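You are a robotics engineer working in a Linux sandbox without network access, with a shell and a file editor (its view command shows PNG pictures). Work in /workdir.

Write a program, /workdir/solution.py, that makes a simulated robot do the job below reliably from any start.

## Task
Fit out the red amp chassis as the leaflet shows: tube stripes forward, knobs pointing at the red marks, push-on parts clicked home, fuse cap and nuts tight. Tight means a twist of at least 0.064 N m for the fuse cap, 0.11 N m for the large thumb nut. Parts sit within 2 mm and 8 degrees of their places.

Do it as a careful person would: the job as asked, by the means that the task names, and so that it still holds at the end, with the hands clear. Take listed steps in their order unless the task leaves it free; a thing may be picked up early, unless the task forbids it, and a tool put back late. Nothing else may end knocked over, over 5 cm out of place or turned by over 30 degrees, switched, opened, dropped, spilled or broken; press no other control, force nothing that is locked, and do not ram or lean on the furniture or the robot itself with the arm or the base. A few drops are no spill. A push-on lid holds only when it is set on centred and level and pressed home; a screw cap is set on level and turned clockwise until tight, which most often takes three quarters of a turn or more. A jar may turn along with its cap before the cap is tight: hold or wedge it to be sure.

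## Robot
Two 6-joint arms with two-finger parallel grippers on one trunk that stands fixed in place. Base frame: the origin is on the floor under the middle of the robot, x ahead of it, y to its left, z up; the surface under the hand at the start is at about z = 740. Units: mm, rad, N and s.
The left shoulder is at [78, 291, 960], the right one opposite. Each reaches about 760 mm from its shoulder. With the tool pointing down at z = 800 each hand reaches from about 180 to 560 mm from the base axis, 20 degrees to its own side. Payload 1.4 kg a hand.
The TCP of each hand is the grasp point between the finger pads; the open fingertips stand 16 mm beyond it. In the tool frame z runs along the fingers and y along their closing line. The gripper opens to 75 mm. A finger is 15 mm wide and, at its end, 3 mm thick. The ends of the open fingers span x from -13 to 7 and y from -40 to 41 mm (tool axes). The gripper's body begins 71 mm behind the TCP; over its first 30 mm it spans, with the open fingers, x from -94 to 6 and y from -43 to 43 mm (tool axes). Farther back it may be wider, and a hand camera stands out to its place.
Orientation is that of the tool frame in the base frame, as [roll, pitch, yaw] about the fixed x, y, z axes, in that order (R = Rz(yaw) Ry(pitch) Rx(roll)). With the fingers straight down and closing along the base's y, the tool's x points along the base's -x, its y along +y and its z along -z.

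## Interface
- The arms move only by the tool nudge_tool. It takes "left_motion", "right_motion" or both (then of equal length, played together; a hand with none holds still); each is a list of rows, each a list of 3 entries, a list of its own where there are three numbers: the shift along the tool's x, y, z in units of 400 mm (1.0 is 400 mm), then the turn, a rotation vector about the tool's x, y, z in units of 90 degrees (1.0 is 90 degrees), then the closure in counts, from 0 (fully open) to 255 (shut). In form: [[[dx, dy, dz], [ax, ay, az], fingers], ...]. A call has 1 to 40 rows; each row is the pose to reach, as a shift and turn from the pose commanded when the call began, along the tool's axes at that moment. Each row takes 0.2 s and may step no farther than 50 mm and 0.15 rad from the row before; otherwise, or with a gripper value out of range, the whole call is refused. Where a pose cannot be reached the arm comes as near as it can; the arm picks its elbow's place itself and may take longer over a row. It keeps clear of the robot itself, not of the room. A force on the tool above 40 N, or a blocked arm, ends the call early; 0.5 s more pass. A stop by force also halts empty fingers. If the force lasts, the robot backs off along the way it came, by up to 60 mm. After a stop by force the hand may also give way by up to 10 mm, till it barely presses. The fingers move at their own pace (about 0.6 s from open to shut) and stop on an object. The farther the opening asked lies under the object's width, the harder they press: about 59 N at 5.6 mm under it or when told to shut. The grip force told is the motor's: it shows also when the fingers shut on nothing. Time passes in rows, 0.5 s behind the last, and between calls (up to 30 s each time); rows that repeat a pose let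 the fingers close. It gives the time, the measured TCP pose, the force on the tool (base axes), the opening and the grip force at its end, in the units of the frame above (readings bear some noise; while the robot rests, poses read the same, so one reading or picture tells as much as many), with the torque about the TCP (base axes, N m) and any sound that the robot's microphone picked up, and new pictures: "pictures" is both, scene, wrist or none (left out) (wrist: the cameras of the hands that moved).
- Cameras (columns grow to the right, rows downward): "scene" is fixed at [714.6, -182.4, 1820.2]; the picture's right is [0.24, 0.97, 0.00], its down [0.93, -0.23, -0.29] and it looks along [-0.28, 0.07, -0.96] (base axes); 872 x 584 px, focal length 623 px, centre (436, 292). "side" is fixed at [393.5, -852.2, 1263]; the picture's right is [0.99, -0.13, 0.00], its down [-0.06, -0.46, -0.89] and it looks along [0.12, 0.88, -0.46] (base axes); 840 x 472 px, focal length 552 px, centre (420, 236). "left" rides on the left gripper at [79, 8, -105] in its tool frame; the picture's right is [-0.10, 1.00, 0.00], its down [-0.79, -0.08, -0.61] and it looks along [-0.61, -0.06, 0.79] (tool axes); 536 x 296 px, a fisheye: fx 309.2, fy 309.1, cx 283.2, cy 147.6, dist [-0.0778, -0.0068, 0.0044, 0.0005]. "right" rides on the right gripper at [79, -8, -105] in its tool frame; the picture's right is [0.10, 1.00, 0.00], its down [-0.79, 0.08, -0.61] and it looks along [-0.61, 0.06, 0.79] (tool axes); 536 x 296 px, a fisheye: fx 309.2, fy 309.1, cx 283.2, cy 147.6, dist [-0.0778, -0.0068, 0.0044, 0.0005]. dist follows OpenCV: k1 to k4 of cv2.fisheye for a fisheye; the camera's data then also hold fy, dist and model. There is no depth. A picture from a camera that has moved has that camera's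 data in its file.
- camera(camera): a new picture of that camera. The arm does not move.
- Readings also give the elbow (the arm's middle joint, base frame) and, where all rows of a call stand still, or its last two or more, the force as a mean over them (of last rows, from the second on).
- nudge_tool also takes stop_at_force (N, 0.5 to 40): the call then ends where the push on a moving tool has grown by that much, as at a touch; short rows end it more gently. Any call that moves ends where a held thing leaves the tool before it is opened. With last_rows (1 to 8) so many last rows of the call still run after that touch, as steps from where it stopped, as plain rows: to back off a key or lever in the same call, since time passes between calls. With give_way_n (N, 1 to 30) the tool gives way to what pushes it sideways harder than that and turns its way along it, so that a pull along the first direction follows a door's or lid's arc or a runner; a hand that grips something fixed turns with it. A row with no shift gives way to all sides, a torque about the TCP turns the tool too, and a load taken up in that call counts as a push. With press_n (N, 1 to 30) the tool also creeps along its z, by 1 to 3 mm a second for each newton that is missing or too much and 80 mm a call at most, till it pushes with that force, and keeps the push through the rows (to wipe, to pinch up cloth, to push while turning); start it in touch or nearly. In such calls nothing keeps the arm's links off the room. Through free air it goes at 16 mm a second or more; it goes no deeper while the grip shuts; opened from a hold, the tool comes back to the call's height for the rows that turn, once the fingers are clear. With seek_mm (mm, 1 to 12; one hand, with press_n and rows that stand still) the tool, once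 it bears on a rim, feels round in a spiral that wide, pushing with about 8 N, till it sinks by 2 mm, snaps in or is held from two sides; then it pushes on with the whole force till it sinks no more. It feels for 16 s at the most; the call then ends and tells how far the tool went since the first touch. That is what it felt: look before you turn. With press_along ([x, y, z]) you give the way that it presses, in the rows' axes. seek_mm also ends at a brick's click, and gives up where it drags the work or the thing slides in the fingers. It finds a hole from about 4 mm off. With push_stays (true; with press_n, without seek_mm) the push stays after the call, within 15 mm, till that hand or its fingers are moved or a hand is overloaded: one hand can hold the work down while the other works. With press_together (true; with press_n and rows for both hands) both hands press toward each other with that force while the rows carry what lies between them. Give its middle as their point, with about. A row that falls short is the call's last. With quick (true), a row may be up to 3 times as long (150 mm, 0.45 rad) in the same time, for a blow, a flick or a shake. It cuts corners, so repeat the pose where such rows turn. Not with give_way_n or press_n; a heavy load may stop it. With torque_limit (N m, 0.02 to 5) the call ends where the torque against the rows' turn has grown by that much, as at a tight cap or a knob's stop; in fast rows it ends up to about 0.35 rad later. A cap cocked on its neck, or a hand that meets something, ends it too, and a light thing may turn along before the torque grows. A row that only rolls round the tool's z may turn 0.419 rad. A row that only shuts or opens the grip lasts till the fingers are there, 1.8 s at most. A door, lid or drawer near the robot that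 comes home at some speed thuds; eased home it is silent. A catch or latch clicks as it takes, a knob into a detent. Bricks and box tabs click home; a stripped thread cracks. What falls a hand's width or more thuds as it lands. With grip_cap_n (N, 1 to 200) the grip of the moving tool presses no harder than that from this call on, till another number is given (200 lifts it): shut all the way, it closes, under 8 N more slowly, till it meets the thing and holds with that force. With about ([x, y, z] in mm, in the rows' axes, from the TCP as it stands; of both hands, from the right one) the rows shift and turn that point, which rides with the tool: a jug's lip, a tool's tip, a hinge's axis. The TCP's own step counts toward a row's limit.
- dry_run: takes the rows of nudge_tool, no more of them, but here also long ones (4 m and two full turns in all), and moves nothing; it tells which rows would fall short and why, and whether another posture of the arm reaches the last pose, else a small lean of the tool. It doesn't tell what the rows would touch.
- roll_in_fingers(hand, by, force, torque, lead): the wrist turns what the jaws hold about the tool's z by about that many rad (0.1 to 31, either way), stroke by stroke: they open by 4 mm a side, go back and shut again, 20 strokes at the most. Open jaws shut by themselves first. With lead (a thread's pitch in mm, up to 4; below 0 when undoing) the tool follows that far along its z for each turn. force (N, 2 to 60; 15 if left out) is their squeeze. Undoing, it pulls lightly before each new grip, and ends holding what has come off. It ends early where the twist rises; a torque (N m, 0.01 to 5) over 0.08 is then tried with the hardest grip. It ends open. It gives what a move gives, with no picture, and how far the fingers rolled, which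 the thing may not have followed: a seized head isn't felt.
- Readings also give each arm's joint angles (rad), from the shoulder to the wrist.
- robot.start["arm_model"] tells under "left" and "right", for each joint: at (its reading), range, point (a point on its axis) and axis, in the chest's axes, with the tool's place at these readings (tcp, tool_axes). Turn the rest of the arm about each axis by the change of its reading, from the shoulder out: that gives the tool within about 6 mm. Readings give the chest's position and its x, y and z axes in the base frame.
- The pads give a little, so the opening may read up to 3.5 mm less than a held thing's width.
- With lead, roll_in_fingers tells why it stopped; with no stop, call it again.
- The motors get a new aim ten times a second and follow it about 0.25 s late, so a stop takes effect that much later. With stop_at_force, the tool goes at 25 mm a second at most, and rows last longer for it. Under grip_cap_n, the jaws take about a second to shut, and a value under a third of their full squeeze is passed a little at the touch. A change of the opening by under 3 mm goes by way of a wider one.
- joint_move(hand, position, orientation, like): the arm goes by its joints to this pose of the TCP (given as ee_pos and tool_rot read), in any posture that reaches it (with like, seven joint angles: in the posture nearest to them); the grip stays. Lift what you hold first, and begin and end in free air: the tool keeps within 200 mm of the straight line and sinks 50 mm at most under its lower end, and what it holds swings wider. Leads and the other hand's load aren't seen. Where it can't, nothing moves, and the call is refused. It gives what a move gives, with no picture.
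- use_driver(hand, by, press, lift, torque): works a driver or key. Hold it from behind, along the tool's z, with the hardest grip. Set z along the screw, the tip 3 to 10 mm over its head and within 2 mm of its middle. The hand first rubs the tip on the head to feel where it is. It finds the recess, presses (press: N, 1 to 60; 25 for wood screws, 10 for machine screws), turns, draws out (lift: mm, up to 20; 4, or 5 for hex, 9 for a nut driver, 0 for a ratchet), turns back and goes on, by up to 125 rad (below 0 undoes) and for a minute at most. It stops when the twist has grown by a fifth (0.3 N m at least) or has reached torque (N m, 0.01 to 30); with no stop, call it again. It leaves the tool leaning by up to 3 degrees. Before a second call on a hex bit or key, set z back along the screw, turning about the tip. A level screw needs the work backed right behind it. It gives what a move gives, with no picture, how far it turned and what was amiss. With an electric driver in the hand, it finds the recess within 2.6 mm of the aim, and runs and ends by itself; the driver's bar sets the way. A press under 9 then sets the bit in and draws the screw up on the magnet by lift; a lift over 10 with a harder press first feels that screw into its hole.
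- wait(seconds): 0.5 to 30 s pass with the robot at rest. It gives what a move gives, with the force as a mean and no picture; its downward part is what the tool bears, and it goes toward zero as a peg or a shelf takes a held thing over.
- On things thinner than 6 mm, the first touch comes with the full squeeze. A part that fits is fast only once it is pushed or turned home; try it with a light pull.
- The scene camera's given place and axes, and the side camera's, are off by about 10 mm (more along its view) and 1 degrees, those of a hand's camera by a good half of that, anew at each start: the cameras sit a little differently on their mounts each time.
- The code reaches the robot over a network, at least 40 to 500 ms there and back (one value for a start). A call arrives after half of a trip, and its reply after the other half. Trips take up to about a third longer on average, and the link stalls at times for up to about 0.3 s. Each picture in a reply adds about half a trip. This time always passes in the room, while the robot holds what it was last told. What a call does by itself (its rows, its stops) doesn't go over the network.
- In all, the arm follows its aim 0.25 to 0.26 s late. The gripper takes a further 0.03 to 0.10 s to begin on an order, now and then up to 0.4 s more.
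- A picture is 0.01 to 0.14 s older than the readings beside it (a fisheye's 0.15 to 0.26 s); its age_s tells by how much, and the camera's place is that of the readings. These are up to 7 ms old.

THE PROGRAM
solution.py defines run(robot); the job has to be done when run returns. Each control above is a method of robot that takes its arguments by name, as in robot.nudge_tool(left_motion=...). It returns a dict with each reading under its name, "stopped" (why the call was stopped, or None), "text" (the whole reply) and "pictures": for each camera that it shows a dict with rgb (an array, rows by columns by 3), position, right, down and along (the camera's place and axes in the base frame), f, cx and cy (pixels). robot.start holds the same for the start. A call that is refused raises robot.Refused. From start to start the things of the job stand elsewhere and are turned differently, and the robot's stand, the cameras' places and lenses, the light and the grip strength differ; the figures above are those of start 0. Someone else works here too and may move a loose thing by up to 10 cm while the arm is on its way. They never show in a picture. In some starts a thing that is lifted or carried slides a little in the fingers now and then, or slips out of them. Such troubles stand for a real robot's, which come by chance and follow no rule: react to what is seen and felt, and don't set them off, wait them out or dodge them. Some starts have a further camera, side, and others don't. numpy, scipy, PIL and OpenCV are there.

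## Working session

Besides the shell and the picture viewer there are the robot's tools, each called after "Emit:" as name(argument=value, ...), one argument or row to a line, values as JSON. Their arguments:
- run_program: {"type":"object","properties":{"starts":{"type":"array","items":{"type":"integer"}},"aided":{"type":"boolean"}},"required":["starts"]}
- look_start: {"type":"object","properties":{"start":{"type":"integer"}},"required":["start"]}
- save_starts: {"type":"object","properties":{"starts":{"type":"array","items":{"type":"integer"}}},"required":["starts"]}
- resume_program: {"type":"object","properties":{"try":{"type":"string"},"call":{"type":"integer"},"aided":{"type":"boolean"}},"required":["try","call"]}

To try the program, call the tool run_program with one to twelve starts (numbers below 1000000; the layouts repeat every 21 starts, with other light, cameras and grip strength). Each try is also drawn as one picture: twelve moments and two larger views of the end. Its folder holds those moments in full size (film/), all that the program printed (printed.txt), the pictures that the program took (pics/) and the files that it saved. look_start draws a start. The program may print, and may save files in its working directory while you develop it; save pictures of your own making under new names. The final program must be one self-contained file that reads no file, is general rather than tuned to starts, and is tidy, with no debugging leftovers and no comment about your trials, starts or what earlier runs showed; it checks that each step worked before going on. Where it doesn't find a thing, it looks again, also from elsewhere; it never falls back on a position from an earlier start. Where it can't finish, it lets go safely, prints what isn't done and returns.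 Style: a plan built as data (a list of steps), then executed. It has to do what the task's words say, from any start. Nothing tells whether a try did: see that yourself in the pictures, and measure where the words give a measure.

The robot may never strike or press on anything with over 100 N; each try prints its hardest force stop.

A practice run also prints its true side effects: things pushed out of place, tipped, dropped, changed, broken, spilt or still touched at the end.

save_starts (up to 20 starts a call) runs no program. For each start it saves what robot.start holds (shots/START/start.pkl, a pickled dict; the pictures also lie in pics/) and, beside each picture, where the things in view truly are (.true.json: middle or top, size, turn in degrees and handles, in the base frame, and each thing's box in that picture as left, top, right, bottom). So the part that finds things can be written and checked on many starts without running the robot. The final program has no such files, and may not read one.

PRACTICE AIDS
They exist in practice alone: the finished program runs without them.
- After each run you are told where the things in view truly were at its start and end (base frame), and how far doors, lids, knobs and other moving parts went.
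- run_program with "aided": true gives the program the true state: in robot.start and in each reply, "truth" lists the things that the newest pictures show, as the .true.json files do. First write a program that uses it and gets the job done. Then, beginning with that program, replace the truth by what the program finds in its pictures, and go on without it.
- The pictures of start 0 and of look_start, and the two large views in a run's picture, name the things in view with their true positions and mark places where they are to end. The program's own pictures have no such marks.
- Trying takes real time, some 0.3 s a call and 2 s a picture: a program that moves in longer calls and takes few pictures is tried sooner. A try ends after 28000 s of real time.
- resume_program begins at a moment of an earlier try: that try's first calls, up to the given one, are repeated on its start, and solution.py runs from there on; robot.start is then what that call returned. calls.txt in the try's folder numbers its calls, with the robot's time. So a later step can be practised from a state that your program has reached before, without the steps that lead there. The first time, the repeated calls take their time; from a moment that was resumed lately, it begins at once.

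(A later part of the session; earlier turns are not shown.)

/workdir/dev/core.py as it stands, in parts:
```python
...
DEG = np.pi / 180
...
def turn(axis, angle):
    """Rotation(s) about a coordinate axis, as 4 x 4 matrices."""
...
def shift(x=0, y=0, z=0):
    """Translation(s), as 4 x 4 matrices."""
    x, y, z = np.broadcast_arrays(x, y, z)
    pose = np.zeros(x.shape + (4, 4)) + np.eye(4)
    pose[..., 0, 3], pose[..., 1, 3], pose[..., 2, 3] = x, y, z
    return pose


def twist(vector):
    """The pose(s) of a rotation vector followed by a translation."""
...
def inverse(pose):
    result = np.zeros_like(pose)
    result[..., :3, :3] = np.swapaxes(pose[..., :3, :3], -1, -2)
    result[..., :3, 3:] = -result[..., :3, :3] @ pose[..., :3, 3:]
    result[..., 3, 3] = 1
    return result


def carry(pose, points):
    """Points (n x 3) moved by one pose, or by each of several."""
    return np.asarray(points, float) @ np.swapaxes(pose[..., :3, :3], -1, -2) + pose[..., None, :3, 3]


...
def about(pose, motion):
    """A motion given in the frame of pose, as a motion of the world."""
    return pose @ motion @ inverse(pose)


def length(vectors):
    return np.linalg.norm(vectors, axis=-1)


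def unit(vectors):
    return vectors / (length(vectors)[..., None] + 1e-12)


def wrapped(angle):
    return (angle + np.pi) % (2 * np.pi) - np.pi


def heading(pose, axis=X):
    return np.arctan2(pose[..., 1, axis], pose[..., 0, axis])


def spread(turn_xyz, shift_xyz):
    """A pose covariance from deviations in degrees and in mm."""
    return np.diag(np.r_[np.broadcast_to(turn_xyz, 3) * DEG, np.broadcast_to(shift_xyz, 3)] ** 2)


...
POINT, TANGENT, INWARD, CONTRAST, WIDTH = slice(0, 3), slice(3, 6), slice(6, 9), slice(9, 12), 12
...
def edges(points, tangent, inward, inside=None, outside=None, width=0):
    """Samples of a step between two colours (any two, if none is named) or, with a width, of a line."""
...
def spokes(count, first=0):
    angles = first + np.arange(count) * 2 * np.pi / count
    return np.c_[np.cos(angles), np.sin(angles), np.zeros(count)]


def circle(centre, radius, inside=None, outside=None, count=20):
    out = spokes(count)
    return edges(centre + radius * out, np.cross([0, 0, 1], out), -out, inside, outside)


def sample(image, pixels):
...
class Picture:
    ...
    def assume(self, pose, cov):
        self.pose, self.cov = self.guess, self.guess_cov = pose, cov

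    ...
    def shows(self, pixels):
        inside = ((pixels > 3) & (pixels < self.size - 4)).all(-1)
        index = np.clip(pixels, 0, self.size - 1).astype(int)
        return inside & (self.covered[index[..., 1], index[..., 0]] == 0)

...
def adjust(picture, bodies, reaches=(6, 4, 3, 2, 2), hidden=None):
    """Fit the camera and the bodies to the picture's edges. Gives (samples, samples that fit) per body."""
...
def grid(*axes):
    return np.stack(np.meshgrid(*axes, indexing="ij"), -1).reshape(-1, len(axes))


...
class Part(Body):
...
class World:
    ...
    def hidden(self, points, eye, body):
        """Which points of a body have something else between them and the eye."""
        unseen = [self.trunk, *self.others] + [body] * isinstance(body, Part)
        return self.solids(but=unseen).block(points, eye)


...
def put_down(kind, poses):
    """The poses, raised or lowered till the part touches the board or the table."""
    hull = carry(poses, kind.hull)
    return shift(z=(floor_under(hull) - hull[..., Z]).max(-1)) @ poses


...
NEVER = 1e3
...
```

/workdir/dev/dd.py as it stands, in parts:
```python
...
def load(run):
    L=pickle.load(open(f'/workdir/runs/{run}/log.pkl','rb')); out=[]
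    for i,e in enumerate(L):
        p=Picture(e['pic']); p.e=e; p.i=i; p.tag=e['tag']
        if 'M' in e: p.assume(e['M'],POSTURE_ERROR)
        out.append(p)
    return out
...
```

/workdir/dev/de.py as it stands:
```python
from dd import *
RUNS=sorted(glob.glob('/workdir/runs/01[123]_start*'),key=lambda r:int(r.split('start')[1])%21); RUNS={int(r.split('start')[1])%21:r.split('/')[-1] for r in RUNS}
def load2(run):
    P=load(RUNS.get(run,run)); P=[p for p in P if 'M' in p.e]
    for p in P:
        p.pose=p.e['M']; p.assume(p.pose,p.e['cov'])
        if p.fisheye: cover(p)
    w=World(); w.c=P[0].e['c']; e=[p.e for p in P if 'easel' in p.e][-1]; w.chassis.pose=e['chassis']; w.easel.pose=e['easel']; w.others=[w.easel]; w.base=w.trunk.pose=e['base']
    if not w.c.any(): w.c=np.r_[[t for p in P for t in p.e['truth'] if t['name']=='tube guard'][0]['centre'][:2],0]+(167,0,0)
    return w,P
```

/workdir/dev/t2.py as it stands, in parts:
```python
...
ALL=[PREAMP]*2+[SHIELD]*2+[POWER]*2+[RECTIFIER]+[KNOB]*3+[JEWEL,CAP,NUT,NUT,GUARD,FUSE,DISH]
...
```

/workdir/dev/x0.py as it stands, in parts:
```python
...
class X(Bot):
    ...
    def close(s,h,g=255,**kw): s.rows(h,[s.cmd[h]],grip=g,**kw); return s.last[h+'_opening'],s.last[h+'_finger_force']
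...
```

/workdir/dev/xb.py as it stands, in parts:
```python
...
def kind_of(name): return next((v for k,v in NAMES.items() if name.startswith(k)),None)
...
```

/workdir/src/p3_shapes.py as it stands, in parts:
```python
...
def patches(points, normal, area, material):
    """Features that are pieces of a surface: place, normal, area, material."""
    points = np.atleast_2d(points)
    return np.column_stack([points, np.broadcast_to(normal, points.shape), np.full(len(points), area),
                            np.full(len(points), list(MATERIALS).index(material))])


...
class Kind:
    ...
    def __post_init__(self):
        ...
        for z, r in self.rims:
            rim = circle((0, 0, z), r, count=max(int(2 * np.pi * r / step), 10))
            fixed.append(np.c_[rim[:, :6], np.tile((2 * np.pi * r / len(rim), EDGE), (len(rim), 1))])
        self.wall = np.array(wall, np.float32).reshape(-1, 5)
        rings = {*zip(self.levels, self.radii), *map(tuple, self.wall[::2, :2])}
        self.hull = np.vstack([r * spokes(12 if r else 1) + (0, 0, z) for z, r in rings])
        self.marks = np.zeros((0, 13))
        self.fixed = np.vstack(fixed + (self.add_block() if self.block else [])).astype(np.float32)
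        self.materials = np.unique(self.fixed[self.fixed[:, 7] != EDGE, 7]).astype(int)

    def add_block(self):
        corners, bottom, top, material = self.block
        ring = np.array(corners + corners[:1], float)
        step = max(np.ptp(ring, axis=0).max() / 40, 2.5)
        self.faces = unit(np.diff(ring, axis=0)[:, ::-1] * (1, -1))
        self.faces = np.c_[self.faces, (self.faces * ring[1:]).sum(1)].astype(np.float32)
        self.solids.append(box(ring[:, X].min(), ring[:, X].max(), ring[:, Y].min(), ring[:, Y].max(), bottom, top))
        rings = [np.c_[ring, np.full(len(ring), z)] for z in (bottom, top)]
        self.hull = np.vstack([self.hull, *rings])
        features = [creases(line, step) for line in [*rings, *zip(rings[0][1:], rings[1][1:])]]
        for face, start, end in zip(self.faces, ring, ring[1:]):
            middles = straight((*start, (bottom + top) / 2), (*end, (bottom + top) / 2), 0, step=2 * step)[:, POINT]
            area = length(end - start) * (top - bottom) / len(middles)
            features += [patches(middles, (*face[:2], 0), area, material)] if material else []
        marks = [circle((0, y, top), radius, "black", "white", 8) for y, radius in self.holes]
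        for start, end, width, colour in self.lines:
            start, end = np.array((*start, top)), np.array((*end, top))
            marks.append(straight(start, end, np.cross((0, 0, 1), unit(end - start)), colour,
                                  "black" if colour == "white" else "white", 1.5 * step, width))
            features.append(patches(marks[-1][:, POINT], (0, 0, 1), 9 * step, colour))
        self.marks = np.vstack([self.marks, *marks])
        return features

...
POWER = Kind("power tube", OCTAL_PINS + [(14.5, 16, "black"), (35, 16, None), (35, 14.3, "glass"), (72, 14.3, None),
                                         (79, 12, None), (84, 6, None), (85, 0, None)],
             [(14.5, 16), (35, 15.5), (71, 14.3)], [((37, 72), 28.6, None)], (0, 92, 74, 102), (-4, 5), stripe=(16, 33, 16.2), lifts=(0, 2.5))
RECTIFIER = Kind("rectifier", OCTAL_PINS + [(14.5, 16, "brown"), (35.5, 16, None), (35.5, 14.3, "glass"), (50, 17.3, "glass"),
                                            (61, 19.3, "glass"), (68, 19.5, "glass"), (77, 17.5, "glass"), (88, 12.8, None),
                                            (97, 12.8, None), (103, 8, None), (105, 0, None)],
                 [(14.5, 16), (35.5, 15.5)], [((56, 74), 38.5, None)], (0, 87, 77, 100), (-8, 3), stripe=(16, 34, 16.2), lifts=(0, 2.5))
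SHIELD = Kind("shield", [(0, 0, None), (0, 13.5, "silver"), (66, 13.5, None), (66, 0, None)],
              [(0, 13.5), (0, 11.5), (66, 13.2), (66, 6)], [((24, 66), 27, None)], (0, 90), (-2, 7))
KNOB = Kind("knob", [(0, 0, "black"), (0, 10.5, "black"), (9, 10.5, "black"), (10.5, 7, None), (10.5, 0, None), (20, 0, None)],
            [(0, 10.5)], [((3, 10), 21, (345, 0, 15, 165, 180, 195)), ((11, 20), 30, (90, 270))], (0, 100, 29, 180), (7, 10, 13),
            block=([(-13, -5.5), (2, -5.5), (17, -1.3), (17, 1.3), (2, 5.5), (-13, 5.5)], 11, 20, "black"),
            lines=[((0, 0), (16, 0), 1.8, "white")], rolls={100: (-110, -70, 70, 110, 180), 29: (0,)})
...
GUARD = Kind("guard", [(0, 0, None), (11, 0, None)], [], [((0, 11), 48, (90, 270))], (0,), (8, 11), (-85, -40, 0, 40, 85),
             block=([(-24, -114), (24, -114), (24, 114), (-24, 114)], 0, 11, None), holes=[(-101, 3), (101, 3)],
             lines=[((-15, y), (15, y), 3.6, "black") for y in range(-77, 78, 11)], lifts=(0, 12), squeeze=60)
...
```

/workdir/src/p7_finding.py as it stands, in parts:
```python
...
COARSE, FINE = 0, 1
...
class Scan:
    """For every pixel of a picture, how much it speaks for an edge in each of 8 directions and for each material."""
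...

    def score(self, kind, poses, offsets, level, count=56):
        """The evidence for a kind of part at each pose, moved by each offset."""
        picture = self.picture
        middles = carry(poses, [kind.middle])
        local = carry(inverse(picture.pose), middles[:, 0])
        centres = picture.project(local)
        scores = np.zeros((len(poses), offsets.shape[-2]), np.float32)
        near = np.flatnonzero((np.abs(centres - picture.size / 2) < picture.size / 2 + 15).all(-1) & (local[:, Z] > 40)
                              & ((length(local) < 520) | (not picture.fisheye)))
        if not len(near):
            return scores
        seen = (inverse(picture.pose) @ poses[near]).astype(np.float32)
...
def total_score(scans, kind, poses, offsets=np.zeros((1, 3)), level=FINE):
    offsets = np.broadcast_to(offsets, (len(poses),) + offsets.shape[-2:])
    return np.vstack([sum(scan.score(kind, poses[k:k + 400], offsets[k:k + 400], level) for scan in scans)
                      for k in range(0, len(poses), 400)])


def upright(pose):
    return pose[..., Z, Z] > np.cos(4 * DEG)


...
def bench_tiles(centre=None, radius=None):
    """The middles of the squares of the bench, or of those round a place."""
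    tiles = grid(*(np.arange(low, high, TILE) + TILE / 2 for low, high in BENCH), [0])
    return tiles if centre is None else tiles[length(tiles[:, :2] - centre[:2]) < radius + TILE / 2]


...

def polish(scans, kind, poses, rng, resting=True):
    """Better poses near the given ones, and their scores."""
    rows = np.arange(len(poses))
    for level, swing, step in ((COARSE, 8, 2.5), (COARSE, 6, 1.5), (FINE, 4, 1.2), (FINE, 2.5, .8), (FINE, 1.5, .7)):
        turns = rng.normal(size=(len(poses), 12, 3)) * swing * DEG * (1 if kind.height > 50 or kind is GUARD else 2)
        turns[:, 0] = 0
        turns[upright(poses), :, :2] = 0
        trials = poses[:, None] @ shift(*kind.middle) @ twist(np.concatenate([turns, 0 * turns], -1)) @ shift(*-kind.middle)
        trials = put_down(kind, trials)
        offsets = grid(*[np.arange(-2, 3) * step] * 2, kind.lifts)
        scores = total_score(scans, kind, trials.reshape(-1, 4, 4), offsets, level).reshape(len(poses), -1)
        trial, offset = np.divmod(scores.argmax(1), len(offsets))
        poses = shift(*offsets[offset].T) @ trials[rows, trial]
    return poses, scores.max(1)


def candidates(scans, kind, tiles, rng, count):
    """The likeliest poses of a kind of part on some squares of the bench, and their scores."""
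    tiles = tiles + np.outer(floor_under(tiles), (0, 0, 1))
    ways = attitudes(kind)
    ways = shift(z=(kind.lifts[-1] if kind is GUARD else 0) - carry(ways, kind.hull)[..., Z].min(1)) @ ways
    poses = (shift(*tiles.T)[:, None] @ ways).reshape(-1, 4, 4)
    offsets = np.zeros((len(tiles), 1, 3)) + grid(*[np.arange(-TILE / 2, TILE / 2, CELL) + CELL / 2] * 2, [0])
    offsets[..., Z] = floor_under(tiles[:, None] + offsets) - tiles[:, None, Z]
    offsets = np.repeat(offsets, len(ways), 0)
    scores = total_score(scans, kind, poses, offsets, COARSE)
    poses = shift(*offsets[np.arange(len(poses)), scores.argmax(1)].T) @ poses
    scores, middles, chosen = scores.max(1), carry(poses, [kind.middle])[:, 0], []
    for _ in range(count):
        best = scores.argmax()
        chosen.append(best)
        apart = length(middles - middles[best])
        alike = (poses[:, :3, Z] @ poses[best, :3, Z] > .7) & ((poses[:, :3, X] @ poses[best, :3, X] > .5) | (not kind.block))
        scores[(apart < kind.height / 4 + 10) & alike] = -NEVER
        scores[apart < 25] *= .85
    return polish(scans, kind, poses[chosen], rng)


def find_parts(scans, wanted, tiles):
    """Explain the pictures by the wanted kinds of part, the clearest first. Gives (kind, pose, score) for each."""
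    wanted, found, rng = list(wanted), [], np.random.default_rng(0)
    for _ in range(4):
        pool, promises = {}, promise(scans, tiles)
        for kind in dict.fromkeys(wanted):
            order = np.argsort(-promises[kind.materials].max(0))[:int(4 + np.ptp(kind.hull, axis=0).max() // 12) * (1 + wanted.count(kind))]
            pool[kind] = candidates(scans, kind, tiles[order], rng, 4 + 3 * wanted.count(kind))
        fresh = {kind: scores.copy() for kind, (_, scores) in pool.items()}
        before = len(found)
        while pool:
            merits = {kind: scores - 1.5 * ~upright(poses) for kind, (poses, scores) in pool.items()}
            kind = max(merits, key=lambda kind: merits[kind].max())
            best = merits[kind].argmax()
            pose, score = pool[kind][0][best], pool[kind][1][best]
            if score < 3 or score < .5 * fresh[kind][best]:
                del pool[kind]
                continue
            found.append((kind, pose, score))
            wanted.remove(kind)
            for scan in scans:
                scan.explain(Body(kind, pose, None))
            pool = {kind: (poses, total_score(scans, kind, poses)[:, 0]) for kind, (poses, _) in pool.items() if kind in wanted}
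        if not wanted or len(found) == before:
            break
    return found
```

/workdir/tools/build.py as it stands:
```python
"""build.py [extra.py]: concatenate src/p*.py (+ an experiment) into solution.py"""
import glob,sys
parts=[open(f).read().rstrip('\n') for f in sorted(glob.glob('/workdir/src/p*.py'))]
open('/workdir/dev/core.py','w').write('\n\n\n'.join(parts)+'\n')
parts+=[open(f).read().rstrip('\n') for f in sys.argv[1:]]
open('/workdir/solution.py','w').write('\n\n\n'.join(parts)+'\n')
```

View /workdir/v/a.png

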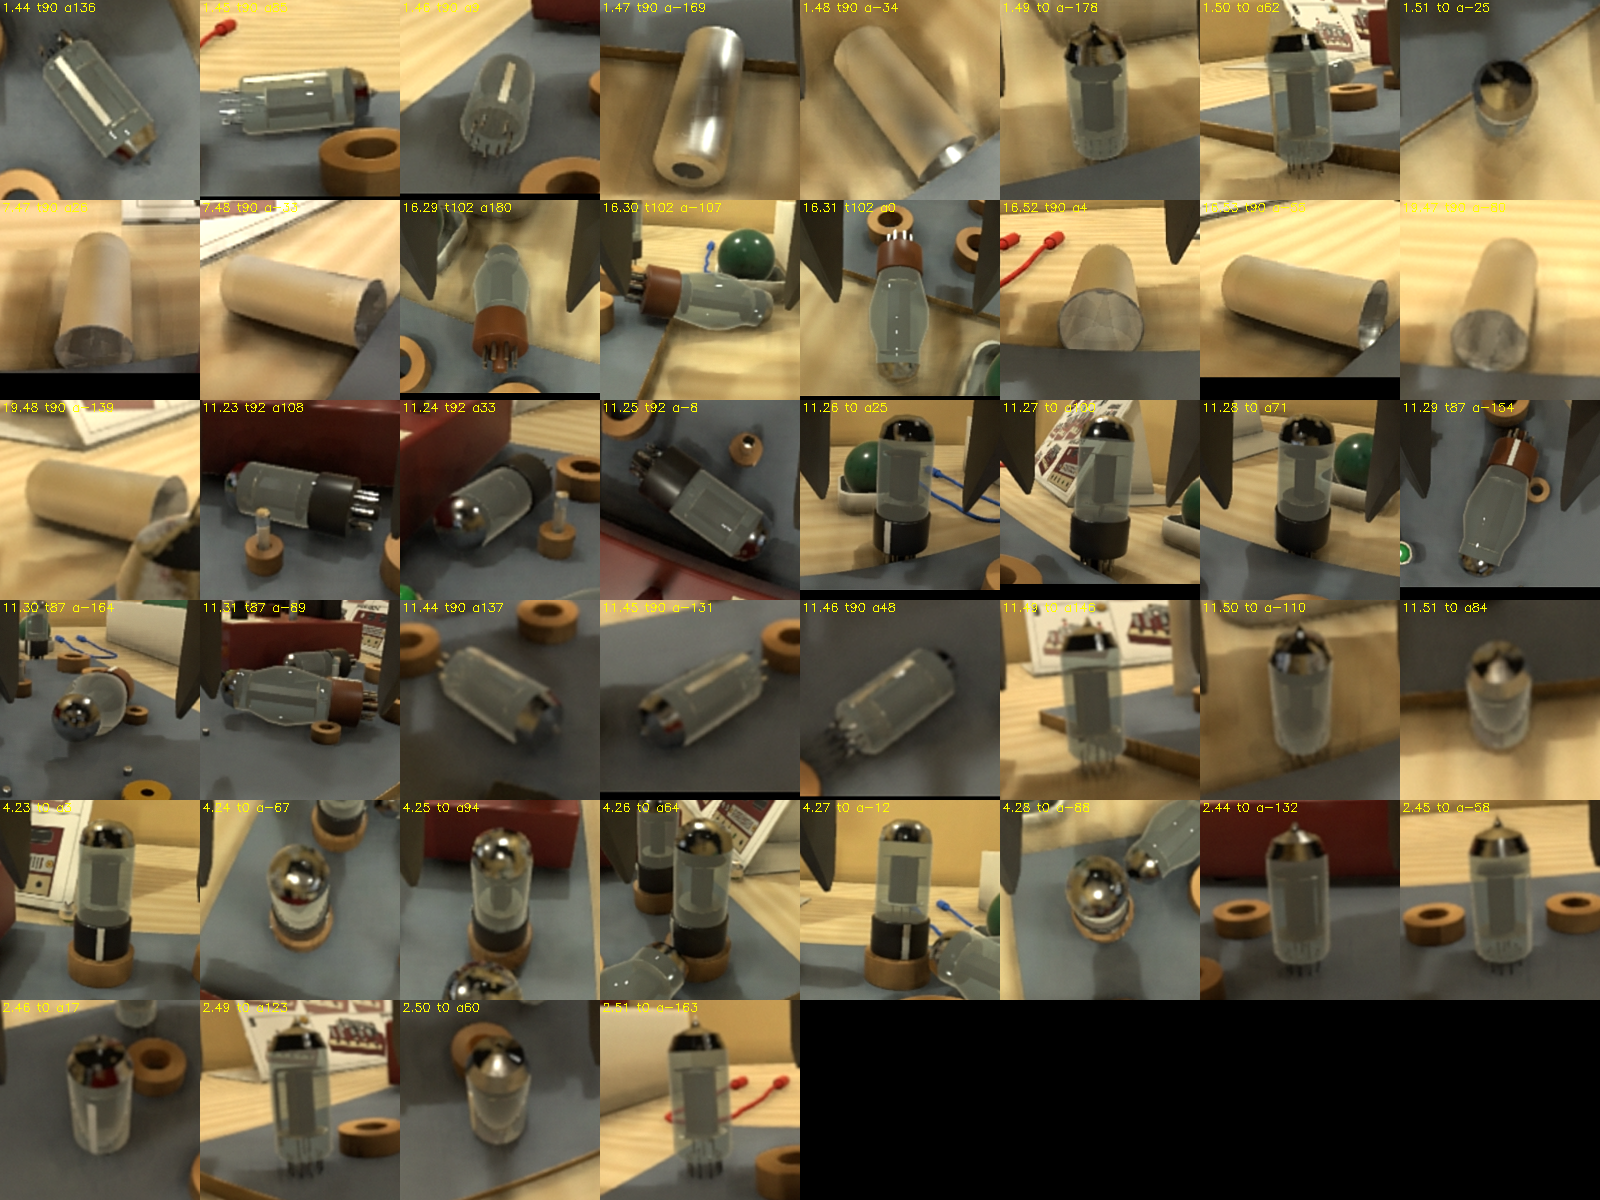

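```bash
cd /workdir; python3 - <<'E'
s=open('src/p3_shapes.py').read()
s=s.replace('''        marks = [circle((0, y, top), radius, "black", "white", 8) for y, radius in self.holes]
''','''        marks = [circle((0, y, top), radius, "black", "white", 8) for y, radius in self.holes]
        if self.holes:
            face = grid(np.linspace(-20, 20, 5), np.linspace(-110, 110, 23), [top])
            face = face[(np.abs(face[:, X]) > 17) | ((np.abs(face[:, Y]) > 85) & (face[:, X] != 0))]
            features += [patches(face[k::2], (0, 0, 1), 70, shine) for k, shine in enumerate(("white", "silver"))]
''').replace('features.append(patches(marks[-1][:, POINT], (0, 0, 1), 9 * step, colour))','features += [] if self.holes else [patches(marks[-1][:, POINT], (0, 0, 1), 9 * step, colour)]')
s=s.replace('''        self.materials = np.unique''','''        self.extent = np.ptp(self.hull, axis=0).max()
        self.materials = np.unique''')
s=s.replace('[(0, 13.5), (0, 11.5), (66, 13.2), (66, 6)], [((24, 66), 27, None)], (0, 90), (-2, 7))','[(0, 13.3), (66, 13.2), (66, 6)], [((24, 66), 27, None)], (0, 90, 180), (-2, 7))')
open('src/p3_shapes.py','w').write(s)

s=open('src/p7_finding.py').read()
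s=s.replace("def score(self, kind, poses, offsets, level, count=56):","def score(self, kind, poses, offsets, level):").replace("        picture = self.picture\n        middles","        picture, count = self.picture, 56 + 90 * (kind is GUARD)\n        middles")
s=s.replace("np.ptp(kind.hull, axis=0).max()","kind.extent")
i=s.index('def polish'); j=s.index('def candidates')
s=s[:i]+'''def polish(scans, kind, poses, rng):
    """Better poses near the given ones, and their scores. Only long parts and toppled knobs may lean."""
    rows, tilts = np.arange(len(poses)), poses[:, Z, Z]
    level_ones = (np.abs(tilts) > .99) | (kind.height < 50 and kind is not KNOB)
    for level, swing, step in ((COARSE, 8, 2.5), (COARSE, 6, 1.5), (FINE, 4, 1.2), (FINE, 2.5, .8), (FINE, 1.5, .7)):
        turns = rng.normal(size=(len(poses), 12, 6)) * swing * DEG * (1, 1, 1, 0, 0, 0) * np.clip(60 / kind.extent, .3, 2)
        turns[:, 0] = turns[level_ones, :, :2] = 0
        middles = shift(*carry(poses, [kind.middle])[:, 0].T)[:, None]
        trials = put_down(kind, about(middles, twist(turns)) @ poses[:, None])
        offsets = grid(*[np.arange(-2, 3) * step] * 2, kind.lifts)
        scores = total_score(scans, kind, trials.reshape(-1, 4, 4), offsets, level).reshape(len(poses), 12, -1)
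        scores = (scores - NEVER * (np.abs(trials[..., Z, Z] - tilts[:, None]) > .3)[..., None]).reshape(len(poses), -1)
        trial, offset = np.divmod(scores.argmax(1), len(offsets))
        poses = shift(*offsets[offset].T) @ trials[rows, trial]
    return poses, scores.max(1)


'''+s[j:]
s=s.replace("merits = {kind: scores - 1.5 * ~upright(poses) for kind, (poses, scores) in pool.items()}","merits = {kind: scores * np.where(upright(poses), 1, .9) for kind, (poses, scores) in pool.items()}")
s+='''

def refine(part, pictures, world):
    """Fit a resting part's pose to its edges."""
    kind, pose = part.shape, part.pose
    flat = abs(pose[Z, Z]) > .999
    axes = np.kron(np.eye(2), pose[:3, :3])
    middle = np.eye(6)
    middle[3:, :3] = np.cross(np.eye(3), kind.middle).T
    loose = spread((.2, .2, 3), (2, 2, .6)) if flat else spread((3, 3, 4), (2, 2, 1))
    part.cov = middle @ axes.T @ loose @ axes @ middle.T
    fits = []
    for picture in pictures:
        picture.assume(picture.pose, spread(.08, .3))
        fits += adjust(picture, [part], (4, 3, 2, 2), world.hidden)
    return fits


def variants(kind):
    """The poses, in a part's own frame, that its outline does not tell apart."""
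    if kind is SHIELD:
        return np.array([np.eye(4), about(shift(*kind.middle), turn(Y, np.pi))])
    return turn(Z, np.arange(0, 360, 3 if kind.stripe else 360) * DEG)


def mark_places(kind, eyes):
    """Points on a tube's stripe or on a shield's hole and on both sides of it, and how squarely each eye faces them."""
    if kind is SHIELD:
        points = np.array([radius * spokes(12) + (0, 0, kind.height) for radius in (8.5, 3.5, 10)])
        normal = np.array([0, 0, 1])
    else:
        low, high, radius = kind.stripe
        points = np.array([[(-radius * np.cos(angle), radius * np.sin(angle), z) for z in np.linspace(low + 2, high - 2, 12)]
                           for angle in np.array([-2.9, 0, 2.9]) / radius])
        normal = np.array([-1, 0, 0])
    poses = variants(kind)
    points = carry(poses[:, None], points)
    facing = (unit(eyes[..., None, :] - points[:, 1].mean(1)) * (poses[:, :3, :3] @ normal)).sum(-1)
    return points, np.clip((facing - (.3 if kind is SHIELD else .45)) / .3, 0, 1)


def mark_evidence(part, picture, world):
    """For each variant of a part's pose, the log odds that the picture gives it."""
    eye = picture.pose[:3, 3]
    points, clarity = mark_places(part.shape, carry(inverse(part.pose), [eye])[0])
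    points = carry(part.pose, points.reshape(-1, 3)).reshape(points.shape)
    pixels = picture.pixels(points)
    seen = picture.shows(pixels).all(1) & (clarity > 0)[:, None]
    seen[seen] = ~world.hidden(points[:, 1][seen], eye, part)
    light = sample(picture.sharp, pixels).mean(-1) * (-1 if part.shape is SHIELD else 1)
    contrast = np.sort(np.where(seen, light[:, 1] - np.maximum(light[:, 0], light[:, 2]), np.inf), 1)
    contrast = np.nan_to_num(contrast[np.arange(len(seen)), seen.sum(1) // 4], posinf=0)
    usual = .7 if part.shape in (POWER, RECTIFIER) else .2
    return clarity * (seen.mean(1) > .4) * np.clip(9 * contrast / usual - 3, -3, 6 + contrast / usual)
'''
open('src/p7_finding.py','w').write(s)
E
python3 tools/build.py; cd dev; cat > t5.py <<'E'
from t2 import *
KN={k.name:k for k in ALL}
def one(n):
    w,P=load2(n); F=[Part(KN[k],p,None) for k,p,s in pickle.load(open(f'/tmp/found{n}.pkl','rb')) if s>12 or k=='fuse']; G={}; out=[]; ims=[]
    for p in P:
        if p.tag.startswith('close'): G.setdefault(tuple(p.e['target']),[]).append(p)
    for c,Q in G.items():
        k=KN[Q[0].tag[6:]]; c=np.array(c); C=[t for p in Q for t in p.e['truth'] if kind_of(t['name']) is k and length(np.array(t['centre'])-w.c-c)<25]
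        if not C or max(length(np.array(t['centre'])-C[0]['centre']) for t in C)>2: continue
        t=C[0]; mid=lambda b: carry(b.pose,[b.shape.middle])[0]
        near=[b for b in F if length(mid(b)-c)<45]; w.parts=[b for b in F if b not in near and not (b.shape is GUARD and length(b.pose[:2,3]-(-167,0))>15)]
        if k is not GUARD and not any(b.shape is GUARD for b in w.parts): w.parts.append(Part(GUARD,shift(-167,0,761),None))
        wanted=[b.shape for b in near]; wanted+=[k]*(k not in wanted); t0=time.process_time()
        S=[Scan(p,w,w.parts) for p in Q[:2]]; R=[r for r in find_parts(S,wanted,bench_tiles(c,40)) if r[0] is k]
        if not R: out.append((n,k.name,0,None,t)); continue
        _,pose,sc=min(R,key=lambda r:length(carry(r[1],[k.middle])[0]-c)); part=Part(k,pose,None); w.parts.append(part); true=np.array(t['centre'])-w.c
        m=lambda: carry(part.pose,[k.middle+(2*(k is KNOB),0,0)])[0]; d0=m()-true; fits=refine(part,Q[:2],w); d=m()-true; odds=None
        if k.stripe or k is SHIELD: odds=np.array([mark_evidence(part,p,w) for p in Q])
        out.append((n,k.name,sc,dict(d0=d0,d=d,pose=part.pose,fits=fits,odds=odds,i=[p.i for p in Q],cams=[p.pose for p in Q],time=time.process_time()-t0),t))
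    return out
if __name__=='__main__':
    from multiprocessing import Pool
    R=sum(Pool(2).map(one,range(21),1),[]); pickle.dump(R,open('/tmp/close.pkl','wb'))
E
cat > t6.py <<'E'
from t5 import *
R=pickle.load(open('/tmp/close.pkl','rb'))
for name,k in KN.items():
    X_=[r for r in R if r[1]==name and r[3]]; print('==',name,len(X_),'missed',[r[0] for r in R if r[1]==name and not r[3]])
    if not X_: continue
    ok=[r for r in X_ if length(r[3]['d'])<4]; D=np.array([r[3]['d'] for r in ok]); D0=np.array([r[3]['d0'] for r in ok])
    print('  score',np.percentile([r[2] for r in X_],[0,10,50]).round(),'d0',D0.mean(0),D0.std(0),'d',D.mean(0),D.std(0),'fit',np.percentile([sum(g for _,g in r[3]['fits'])/(1+sum(c for c,_ in r[3]['fits'])) for r in X_],[0,10,50]),'t%.1f'%np.mean([r[3]['time'] for r in X_]))
    s=''
    for n,_,sc,e,t in X_:
        pose=e['pose']; tilt=np.arccos(pose[2,2].clip(-1,1))/DEG; dy=wrapped(heading(pose)-(t['yaw']+90)*DEG)/DEG
        if length(e['d'])>2.5 or abs(tilt-t['tilt'])>5 or (k is KNOB and t['tilt']<3 and abs(dy)>5): print(f"  BAD {n}.{e['i'][0]} sc{sc:.0f} d{e['d']} t{tilt:.0f}/{t['tilt']} dy{dy:.0f}")
        if e['odds'] is not None:
            o=e['odds'].sum(0); b=o.argmax()
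            if k is SHIELD: s+=f" {n}:{o.round()}" if t['tilt']>3 or o[0]<o[1]+4 else ''
            elif t['tilt']<3: s+=f" {o[b]:.0f}/{wrapped((dy+3*b)*DEG)/DEG:.0f}"+(f"({n}.{e['i'][0]})" if o[b]>1 and abs(wrapped((dy+3*b)*DEG))>.12 else '')
            else: s+=f" L{o[b]:.0f}"
    if s: print('  marks',s)
E
python3 t2.py | cut -c1-400 | sed 's/ [a-z2]*:[0-9]*\b\([^[]\)/\1/g; s/ [a-z2]*:[0-9]*\b\([^[]\)/\1/g'; python3 t5.py; python3 t6.py
```

```text
0 19s powe:67 rect:47 nut2:36 nut:12[BAD d[194. -18.  12.] t35/0]11[BAD d[  22. -242.    0.] t108/0]
1 19s dish:73 knob:3834[BAD d[ 2. -3.  3.] t35/0] jewe:105[BAD d[ 231. -653.  -23.] t100/0]6
2 20s shie:59 shie:52 nut:301413[BAD d[ 2.  1. -0.] t49/0]11[BAD d[119. -24.   0.] t99/0]
3 19s167[BAD d[ 1. 35.  0.] t0/0] dish:76 knob:382621[BAD d[2. 1. 0.] t180/0] powe:22[BAD d[ 7. 10. 15.] t68/101]
4 20s shie:62 knob:33 prea:26 knob:173[BAD d[-165.  -34.    9.] t49/180]
5 20s powe:69 shie:40 nut2:33 shie:2320
6 20s cap:73 nut2:5039[BAD [ 226. -313.]] prea:28 knob:20
7 21s124[BAD d[ 1. 36.  0.] t0/0]129[BAD d[1. 0. 5.] t78/87] cap:75 nut2:56 jewe:813[BAD d[ 191. -465.    0.] t0/0]11[BAD d[ 190. -536.    0.] t92/0]6[BAD d[159.  73. -19.] t91/0]
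8 21s powe:87 cap:52 prea:2727[BAD d[ 3. -1.  3.] t35/0] jewe:6[BAD d[-106.  508.   10.] t180/0]
9 20s shie:6049[BAD d[0. 1. 6.] t78/87]46[BAD d[ 1. -1.  3.] t35/0]44[BAD d[-3. -0.  3.] t89/92]3235[BAD d[ 1. -1.  3.] t35/0] prea:205[BAD d[-128.  598.   10.] t137/90]12
10 19s rect:84 nut:56 knob:30 fuse:10 MISSING jewel
11 24s powe:46 nut2:3432[BAD d[2. 1. 0.] t180/0]22[BAD [ 222. -304.]] knob:12[BAD d[ 120. -521.    0.] t0/0]11[BAD d[ 248. -552.    0.] t95/0]17
12 18s81[BAD [  77. -418.]] knob:49 rect:3327[BAD d[1. 0. 3.] t35/0] fuse:9 MISSING jewel
13 19s shie:62 nut2:4640[BAD d[-3. -2.  3.] t85/92] prea:121611[BAD d[ 285. -487.   10.] t88/110]
14 18s shie:62 nut2:503534[BAD d[21.  1.  1.] t90/92] knob:18[BAD d[-1.  1.  1.] t90/0]9
15 21s112107[BAD [  60. -418.]] knob:4337[BAD d[ 2. -0.  3.] t35/0] nut:15 knob:209[BAD d[ -58. -191.    1.] t94/0]
16 20s cap:76 prea:51 shie:19 jewe:914
17 20s knob:68 dish:53[BAD [  87. -420.]] prea:3017[BAD d[-2.  5.  2.] t93/92] knob:9[BAD d[  98. -429.    0.] t0/0]
18 19s rect:77 knob:42 knob:30 fuse:1224
19 20s119100[BAD [  62. -418.]] rect:72 shie:34 knob:1613
20 19s powe:684748[BAD d[ 1. -0.  0.] t180/0] prea:27 fuse:818
== preamp tube 40 missed []
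  score [ 3. 12. 22.] d0 [0.11 0.26 1.25] [0.88 0.92 1.54] d [0.12 0.26 1.47] [0.77 0.88 1.25] fit [0.22 0.4  0.59] t0.4
  BAD 1.49 sc37 d[-0.72  0.73  2.92] t0/0 dy102
  BAD 2.44 sc7 d[14.88 -1.32 -0.3 ] t0/0 dy-36
  BAD 2.49 sc21 d[ 0.71 -1.72  3.03] t0/0 dy-178
  BAD 3.49 sc18 d[-0.53  3.07  2.92] t0/0 dy-154
  BAD 4.44 sc22 d[ 0.12 -0.19  2.8 ] t0/0 dy77
  BAD 5.44 sc14 d[-0.03 -0.55  2.94] t0/0 dy-49
  BAD 6.44 sc22 d[-0.68 -0.51  3.12] t0/0 dy-93
  BAD 6.49 sc40 d[-1.56  1.97  3.03] t0/0 dy153
  BAD 7.49 sc32 d[-0.49  1.28  3.03] t0/0 dy-172
  BAD 9.46 sc23 d[0.18 0.7  2.75] t0/0 dy12
  BAD 10.46 sc3 d[ 22.84 -34.25   3.06] t104/90 dy120
  BAD 11.44 sc23 d[2.92 1.98 2.61] t89/90 dy93
  BAD 11.49 sc37 d[2.61 0.89 0.37] t0/0 dy177
  BAD 12.49 sc29 d[-0.44  0.71  2.7 ] t0/0 dy44
  BAD 13.49 sc21 d[-0.17  2.04  2.38] t0/0 dy54
  BAD 14.44 sc23 d[-0.33 -0.54  2.56] t0/0 dy5
  BAD 15.51 sc13 d[ 0.31 -0.48  2.79] t0/0 dy34
  BAD 17.55 sc17 d[ 0.41 -0.66  3.15] t0/0 dy-61
  BAD 19.49 sc28 d[0.07 0.43 3.02] t0/0 dy-58
  BAD 20.44 sc5 d[19.58 -0.14  0.05] t0/0 dy110
  BAD 20.49 sc23 d[0.37 0.15 2.97] t0/0 dy4
  marks  0/-5 0/-142 L12 0/120 2/-108(2.44) 7/89(2.49) L15 0/-55 4/-1 6/93(4.49) 6/5 2/35(5.49) 0/-36 0/-117 0/-114 0/-64 1/6 0/-14 L0 7/-3 L3 0/-69 0/-2 7/-1 0/9 8/-3 0/101 0/-115 0/-154 1/-2 8/1 0/-135 0/-47 6/-88(17.55) 0/-12 8/-2 0/-4 0/59 0/164 2/4
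== shield 39 missed [16]
  score [ 7. 12. 27.] d0 [0.07 0.48 0.09] [1.08 1.3  0.6 ] d [-0.03  0.44  0.19] [1.13 1.2  0.64] fit [0.21 0.32 0.59] t0.4
  BAD 2.47 sc17 d[0.72 1.76 0.7 ] t180/0 dy-7
  BAD 2.52 sc47 d[ 0.13  0.36 -0.54] t180/0 dy95
  BAD 3.47 sc12 d[  0.41 -10.29   0.39] t0/0 dy5
  BAD 3.52 sc20 d[ 0.05 -1.56  0.17] t180/0 dy-169
  BAD 4.47 sc20 d[-0.32  0.68  0.21] t180/0 dy8
  BAD 5.52 sc35 d[ 2.88 -0.76  0.38] t180/0 dy156
  BAD 7.47 sc7 d[-22.39 -15.29   4.06] t84/90 dy137
  BAD 7.52 sc36 d[-0.77  2.56  0.8 ] t180/0 dy-126
  BAD 9.49 sc40 d[ 4.8  -3.48  0.03] t0/0 dy74
  BAD 9.54 sc8 d[  5.25 -16.15   0.17] t0/0 dy143
  BAD 10.49 sc28 d[ 0.17  0.47 -0.18] t180/0 dy-29
  BAD 10.54 sc40 d[1.05 1.24 0.73] t180/0 dy-83
  BAD 12.52 sc31 d[-3.08  1.62  0.14] t0/0 dy42
  BAD 13.52 sc31 d[ 1.3  -1.35  0.1 ] t180/0 dy-113
  BAD 14.47 sc23 d[ 0.21 -0.53  0.17] t180/0 dy-19
  BAD 14.52 sc70 d[-1.93  2.73  0.35] t0/0 dy15
  BAD 15.54 sc21 d[-2.13 -0.08  2.77] t97/90 dy123
  BAD 16.47 sc24 d[-1.13  2.55 -0.09] t180/0 dy-78
  BAD 17.53 sc16 d[  6.87 -25.78  -0.27] t180/0 dy-85
  BAD 17.58 sc15 d[-0.31  0.51 -0.18] t180/0 dy90
  BAD 18.47 sc18 d[14.69  8.79 -0.  ] t180/0 dy-177
  BAD 19.47 sc17 d[-27.35 -19.91   2.07] t87/90 dy-33
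  BAD 19.52 sc12 d[37.6   8.03 -8.66] t88/0 dy-4
  marks  0:[-1.  0.] 1:[5. 0.] 2:[0. 0.] 2:[0. 0.] 3:[-3.  0.] 3:[ 0. 11.] 4:[ 0. -1.] 5:[-3.  0.] 5:[ 0. 12.] 6:[0. 0.] 7:[-3.  0.] 7:[0. 9.] 9:[1. 0.] 9:[-3.  0.] 10:[0. 8.] 10:[0. 0.] 11:[0. 0.] 12:[0. 0.] 13:[1. 0.] 13:[ 0. 11.] 14:[0. 0.] 14:[0. 0.] 15:[-0.  0.] 15:[ 3. -0.] 16:[0. 5.] 17:[ 0. -2.] 17:[ 0. 10.] 18:[ 0. -2.] 19:[-3.  0.] 19:[0. 0.]
== power tube 43 missed []
  score [27. 31. 50.] d0 [ 0.49 -0.41  0.72] [1.44 1.02 1.3 ] d [ 0.96 -0.31  0.69] [1.13 1.03 1.26] fit [0.27 0.41 0.5 ] t0.5
  BAD 0.26 sc85 d[1.11 1.48 2.85] t0/0 dy3
  BAD 2.23 sc45 d[-0.36 -1.37  2.85] t88/92 dy-111
  BAD 3.26 sc62 d[ 0.   -1.21  2.2 ] t94/101 dy60
  BAD 5.23 sc68 d[ 1.33 -2.49  1.65] t93/93 dy60
  BAD 5.26 sc31 d[-1.22  0.29  3.24] t86/92 dy-113
  BAD 7.23 sc28 d[ 3.45 10.41 -0.33] t0/0 dy-172
  BAD 7.26 sc55 d[ 3.08 -1.2  -0.53] t0/0 dy-93
  BAD 9.21 sc93 d[ 2.57 -2.29 -0.3 ] t0/0 dy9
  BAD 10.23 sc41 d[ 1.72 -1.47  1.68] t0/0 dy105
  BAD 10.26 sc33 d[27.94 19.83 -0.2 ] t0/0 dy-98
  BAD 11.23 sc43 d[-0.46 -4.34  5.52] t92/92 dy-67
  BAD 13.23 sc48 d[-11.79 -13.52   3.42] t93/92 dy-163
  BAD 13.26 sc68 d[-0.26 -0.86  2.56] t96/101 dy-136
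  BAD 16.23 sc34 d[ 2.17 -0.2   2.57] t0/0 dy-27
  BAD 16.26 sc81 d[2.98 0.36 2.01] t0/0 dy24
  BAD 17.23 sc60 d[ 2.9  -3.2   1.27] t0/0 dy131
  BAD 17.26 sc28 d[13.87 11.6   9.58] t99/92 dy132
  BAD 18.23 sc42 d[ 3.4  -0.24 -0.29] t0/0 dy-0
  BAD 18.26 sc43 d[ 0.48 -2.65  1.94] t0/0 dy-17
  marks  L7 8/-0 2/1 0/-24 L0 0/-73 0/-103 L0 8/1 8/3 L4 L0 10/-2 8/-3 0/-43 7/-15(7.26) 8/2 4/3 5/-0 L0 0/-144 0/1 L2 8/5 L0 L5 L0 L4 L0 8/0 8/2 8/2 13/-3 6/6 0/-100 L0 L4 8/-0 4/-2 0/-4 6/3 0/0 8/-1
== rectifier 21 missed []
  score [11. 23. 53.] d0 [-0.32 -0.03  1.34] [1.23 1.12 1.14] d [-0.1  -0.35  0.35] [0.86 1.09 1.14] fit [0.31 0.39 0.55] t0.5
  BAD 2.29 sc23 d[-1.43 -2.05 -0.5 ] t78/78 dy-132
  BAD 4.29 sc24 d[-0.94 -0.71  1.15] t93/82 dy71
  BAD 8.29 sc40 d[-0.89 -2.02  1.82] t85/78 dy131
  BAD 10.29 sc92 d[ 2.63 -5.16  0.25] t86/87 dy120
  BAD 11.29 sc37 d[ 1.45 -0.35  2.69] t94/87 dy137
  BAD 15.27 sc21 d[ 10.19 -55.42  -1.03] t87/87 dy107
  BAD 17.41 sc11 d[ 6.59 -8.96  3.26] t79/78 dy-45
  marks  L0 L0 L0 L0 L0 L6 L0 L0 L0 L0 L0 L8 L0 L5 L8 L0 L0 L7 L0 L0 L0
== knob 56 missed [2, 7, 11]
  score [ 4. 13. 25.] d0 [ 0.27 -0.15  0.05] [0.92 1.12 0.36] d [ 0.58 -0.24  0.12] [1.08 1.1  0.49] fit [0.29 0.39 0.58] t0.5
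  BAD 0.54 sc13 d[ 3.36  1.83 -0.41] t109/0 dy-30
  BAD 1.54 sc20 d[-0.59 -4.02 -0.64] t99/0 dy63
  BAD 1.58 sc9 d[-5.   -0.59 -0.4 ] t0/0 dy-1
  BAD 2.54 sc29 d[-1.56 -2.03 -0.51] t0/0 dy-4
  BAD 4.54 sc14 d[-66.46   0.07  -3.58] t91/0 dy-54
  BAD 4.58 sc18 d[ 0.74 10.7  -1.17] t112/0 dy-84
  BAD 5.58 sc15 d[ 6.52  3.66 -0.09] t0/0 dy3
  BAD 11.56 sc27 d[ 2.95 -0.8  -0.05] t0/0 dy1
  BAD 12.58 sc14 d[ 3.58  0.38 -0.12] t0/0 dy-2
  BAD 13.54 sc29 d[-2.38 -0.59  2.48] t97/110 dy-148
  BAD 13.56 sc20 d[-0.61  3.07  0.03] t180/0 dy-19
  BAD 13.58 sc12 d[-4.48  5.23  0.18] t180/0 dy176
  BAD 15.56 sc21 d[ 1.14 -2.95  7.91] t116/0 dy18
  BAD 17.62 sc27 d[-0.98  1.08  0.83] t97/110 dy-40
  BAD 17.64 sc13 d[ 3.74 -2.05  0.04] t0/0 dy10
  BAD 18.56 sc38 d[ 1.05 -0.83  0.07] t0/0 dy5
  BAD 19.56 sc24 d[ 1.02 -2.85 -0.  ] t0/0 dy4
  BAD 20.58 sc14 d[-1.8   3.36  1.84] t17/0 dy-3
== jewel 17 missed [4, 7, 9]
  score [3. 4. 7.] d0 [0.55 0.01 0.5 ] [0.88 0.59 0.15] d [ 0.76 -0.    0.57] [0.99 0.58 0.35] fit [0.28 0.42 0.51] t0.4
  BAD 2.32 sc6 d[ 0.09 -3.99 -0.45] t49/0 dy121
  BAD 10.32 sc5 d[ 2.73 -0.59 -0.14] t138/137 dy-33
  BAD 11.32 sc13 d[4.33 3.95 0.2 ] t49/0 dy61
  BAD 12.32 sc5 d[-3.48 -2.28 -0.01] t91/90 dy5
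  BAD 14.32 sc8 d[ 2.79 -0.45  0.17] t0/0 dy-15
  BAD 16.32 sc4 d[24.51 61.4  -1.23] t90/0 dy109
  BAD 18.32 sc3 d[ -8.2  -13.47  -0.82] t91/0 dy-163
== fuse cap 20 missed []
  score [ 7. 14. 24.] d0 [0.33 0.09 0.5 ] [0.56 0.52 0.  ] d [0.35 0.37 0.96] [0.32 0.43 0.24] fit [0.28 0.57 0.78] t0.4
  BAD 10.34 sc7 d[ 2.27  3.34 -1.37] t89/0 dy46
== thumb nut 21 missed []
  score [11. 15. 21.] d0 [0.33 0.68 0.84] [1.34 0.98 0.79] d [-0.1   0.69  1.08] [1.06 0.93 0.66] fit [0.44 0.52 0.76] t0.4
  BAD 0.36 sc21 d[-2.19 -1.77  0.9 ] t0/0 dy-172
  BAD 1.36 sc25 d[-2.73  0.39  0.3 ] t0/0 dy123
  BAD 2.36 sc18 d[0.05 0.96 2.57] t34/0 dy124
  BAD 6.36 sc15 d[-0.43 -0.7   4.64] t90/0 dy-51
  BAD 10.36 sc24 d[0.49 0.98 2.08] t35/0 dy55
  BAD 11.36 sc16 d[0.69 1.68 0.44] t180/0 dy-103
  BAD 12.36 sc20 d[0.22 2.66 0.56] t0/0 dy-163
  BAD 14.36 sc18 d[0.11 0.8  2.68] t34/0 dy129
  BAD 19.36 sc11 d[2.02 1.64 1.18] t0/0 dy-126
  BAD 20.36 sc15 d[-3.02 -0.22  2.63] t35/0 dy-147
== guard 16 missed [0, 5, 6, 10, 19]
  score [ 7.  8. 16.] d0 [0.8  5.66 0.5 ] [1.11 1.74 0.  ] d [0.76 2.25 1.11] [0.73 1.34 0.4 ] fit [0.3  0.34 0.5 ] t0.6
  BAD 1.21 sc20 d[ 1.3  43.99  1.3 ] t0/0 dy-180
  BAD 2.21 sc28 d[ 0.16 -6.09  1.48] t0/0 dy-180
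  BAD 4.21 sc42 d[  4.84  14.64 -11.52] t0/0 dy180
  BAD 7.21 sc8 d[  0.26 -10.58   1.03] t0/0 dy0
  BAD 8.21 sc18 d[  3.66  -1.56 -11.97] t0/0 dy180
  BAD 9.19 sc15 d[ 34.72  64.76 -11.37] t0/0 dy-1
  BAD 11.21 sc10 d[2.12 3.01 0.59] t0/0 dy-0
  BAD 12.21 sc13 d[0.74 3.69 1.07] t0/0 dy180
  BAD 13.21 sc17 d[  0.72 -58.08 -11.35] t0/0 dy-180
  BAD 14.21 sc12 d[  0.87  29.47 -11.71] t0/0 dy180
  BAD 15.19 sc16 d[ 0.66 11.62  1.7 ] t0/0 dy180
  BAD 16.21 sc7 d[ 0.34 27.07  0.94] t0/0 dy-0
  BAD 17.21 sc9 d[-0.04  3.3   1.47] t0/0 dy-0
  BAD 18.21 sc37 d[ 32.44   0.48 -11.49] t0/0 dy178
== fuse 17 missed [5, 9, 15, 17]
  score [3. 4. 6.] d0 [0.41 0.03 0.  ] [0.49 0.53 0.  ] d [0.33 0.04 0.31] [0.3  0.33 0.23] fit [0.5  0.57 0.68] t0.4
  BAD 8.19 sc6 d[-5.89 -1.56  0.39] t0/0 dy-12
  BAD 11.19 sc4 d[-56.01   4.22 -13.25] t91/0 dy-48
== dish 0 missed []
```

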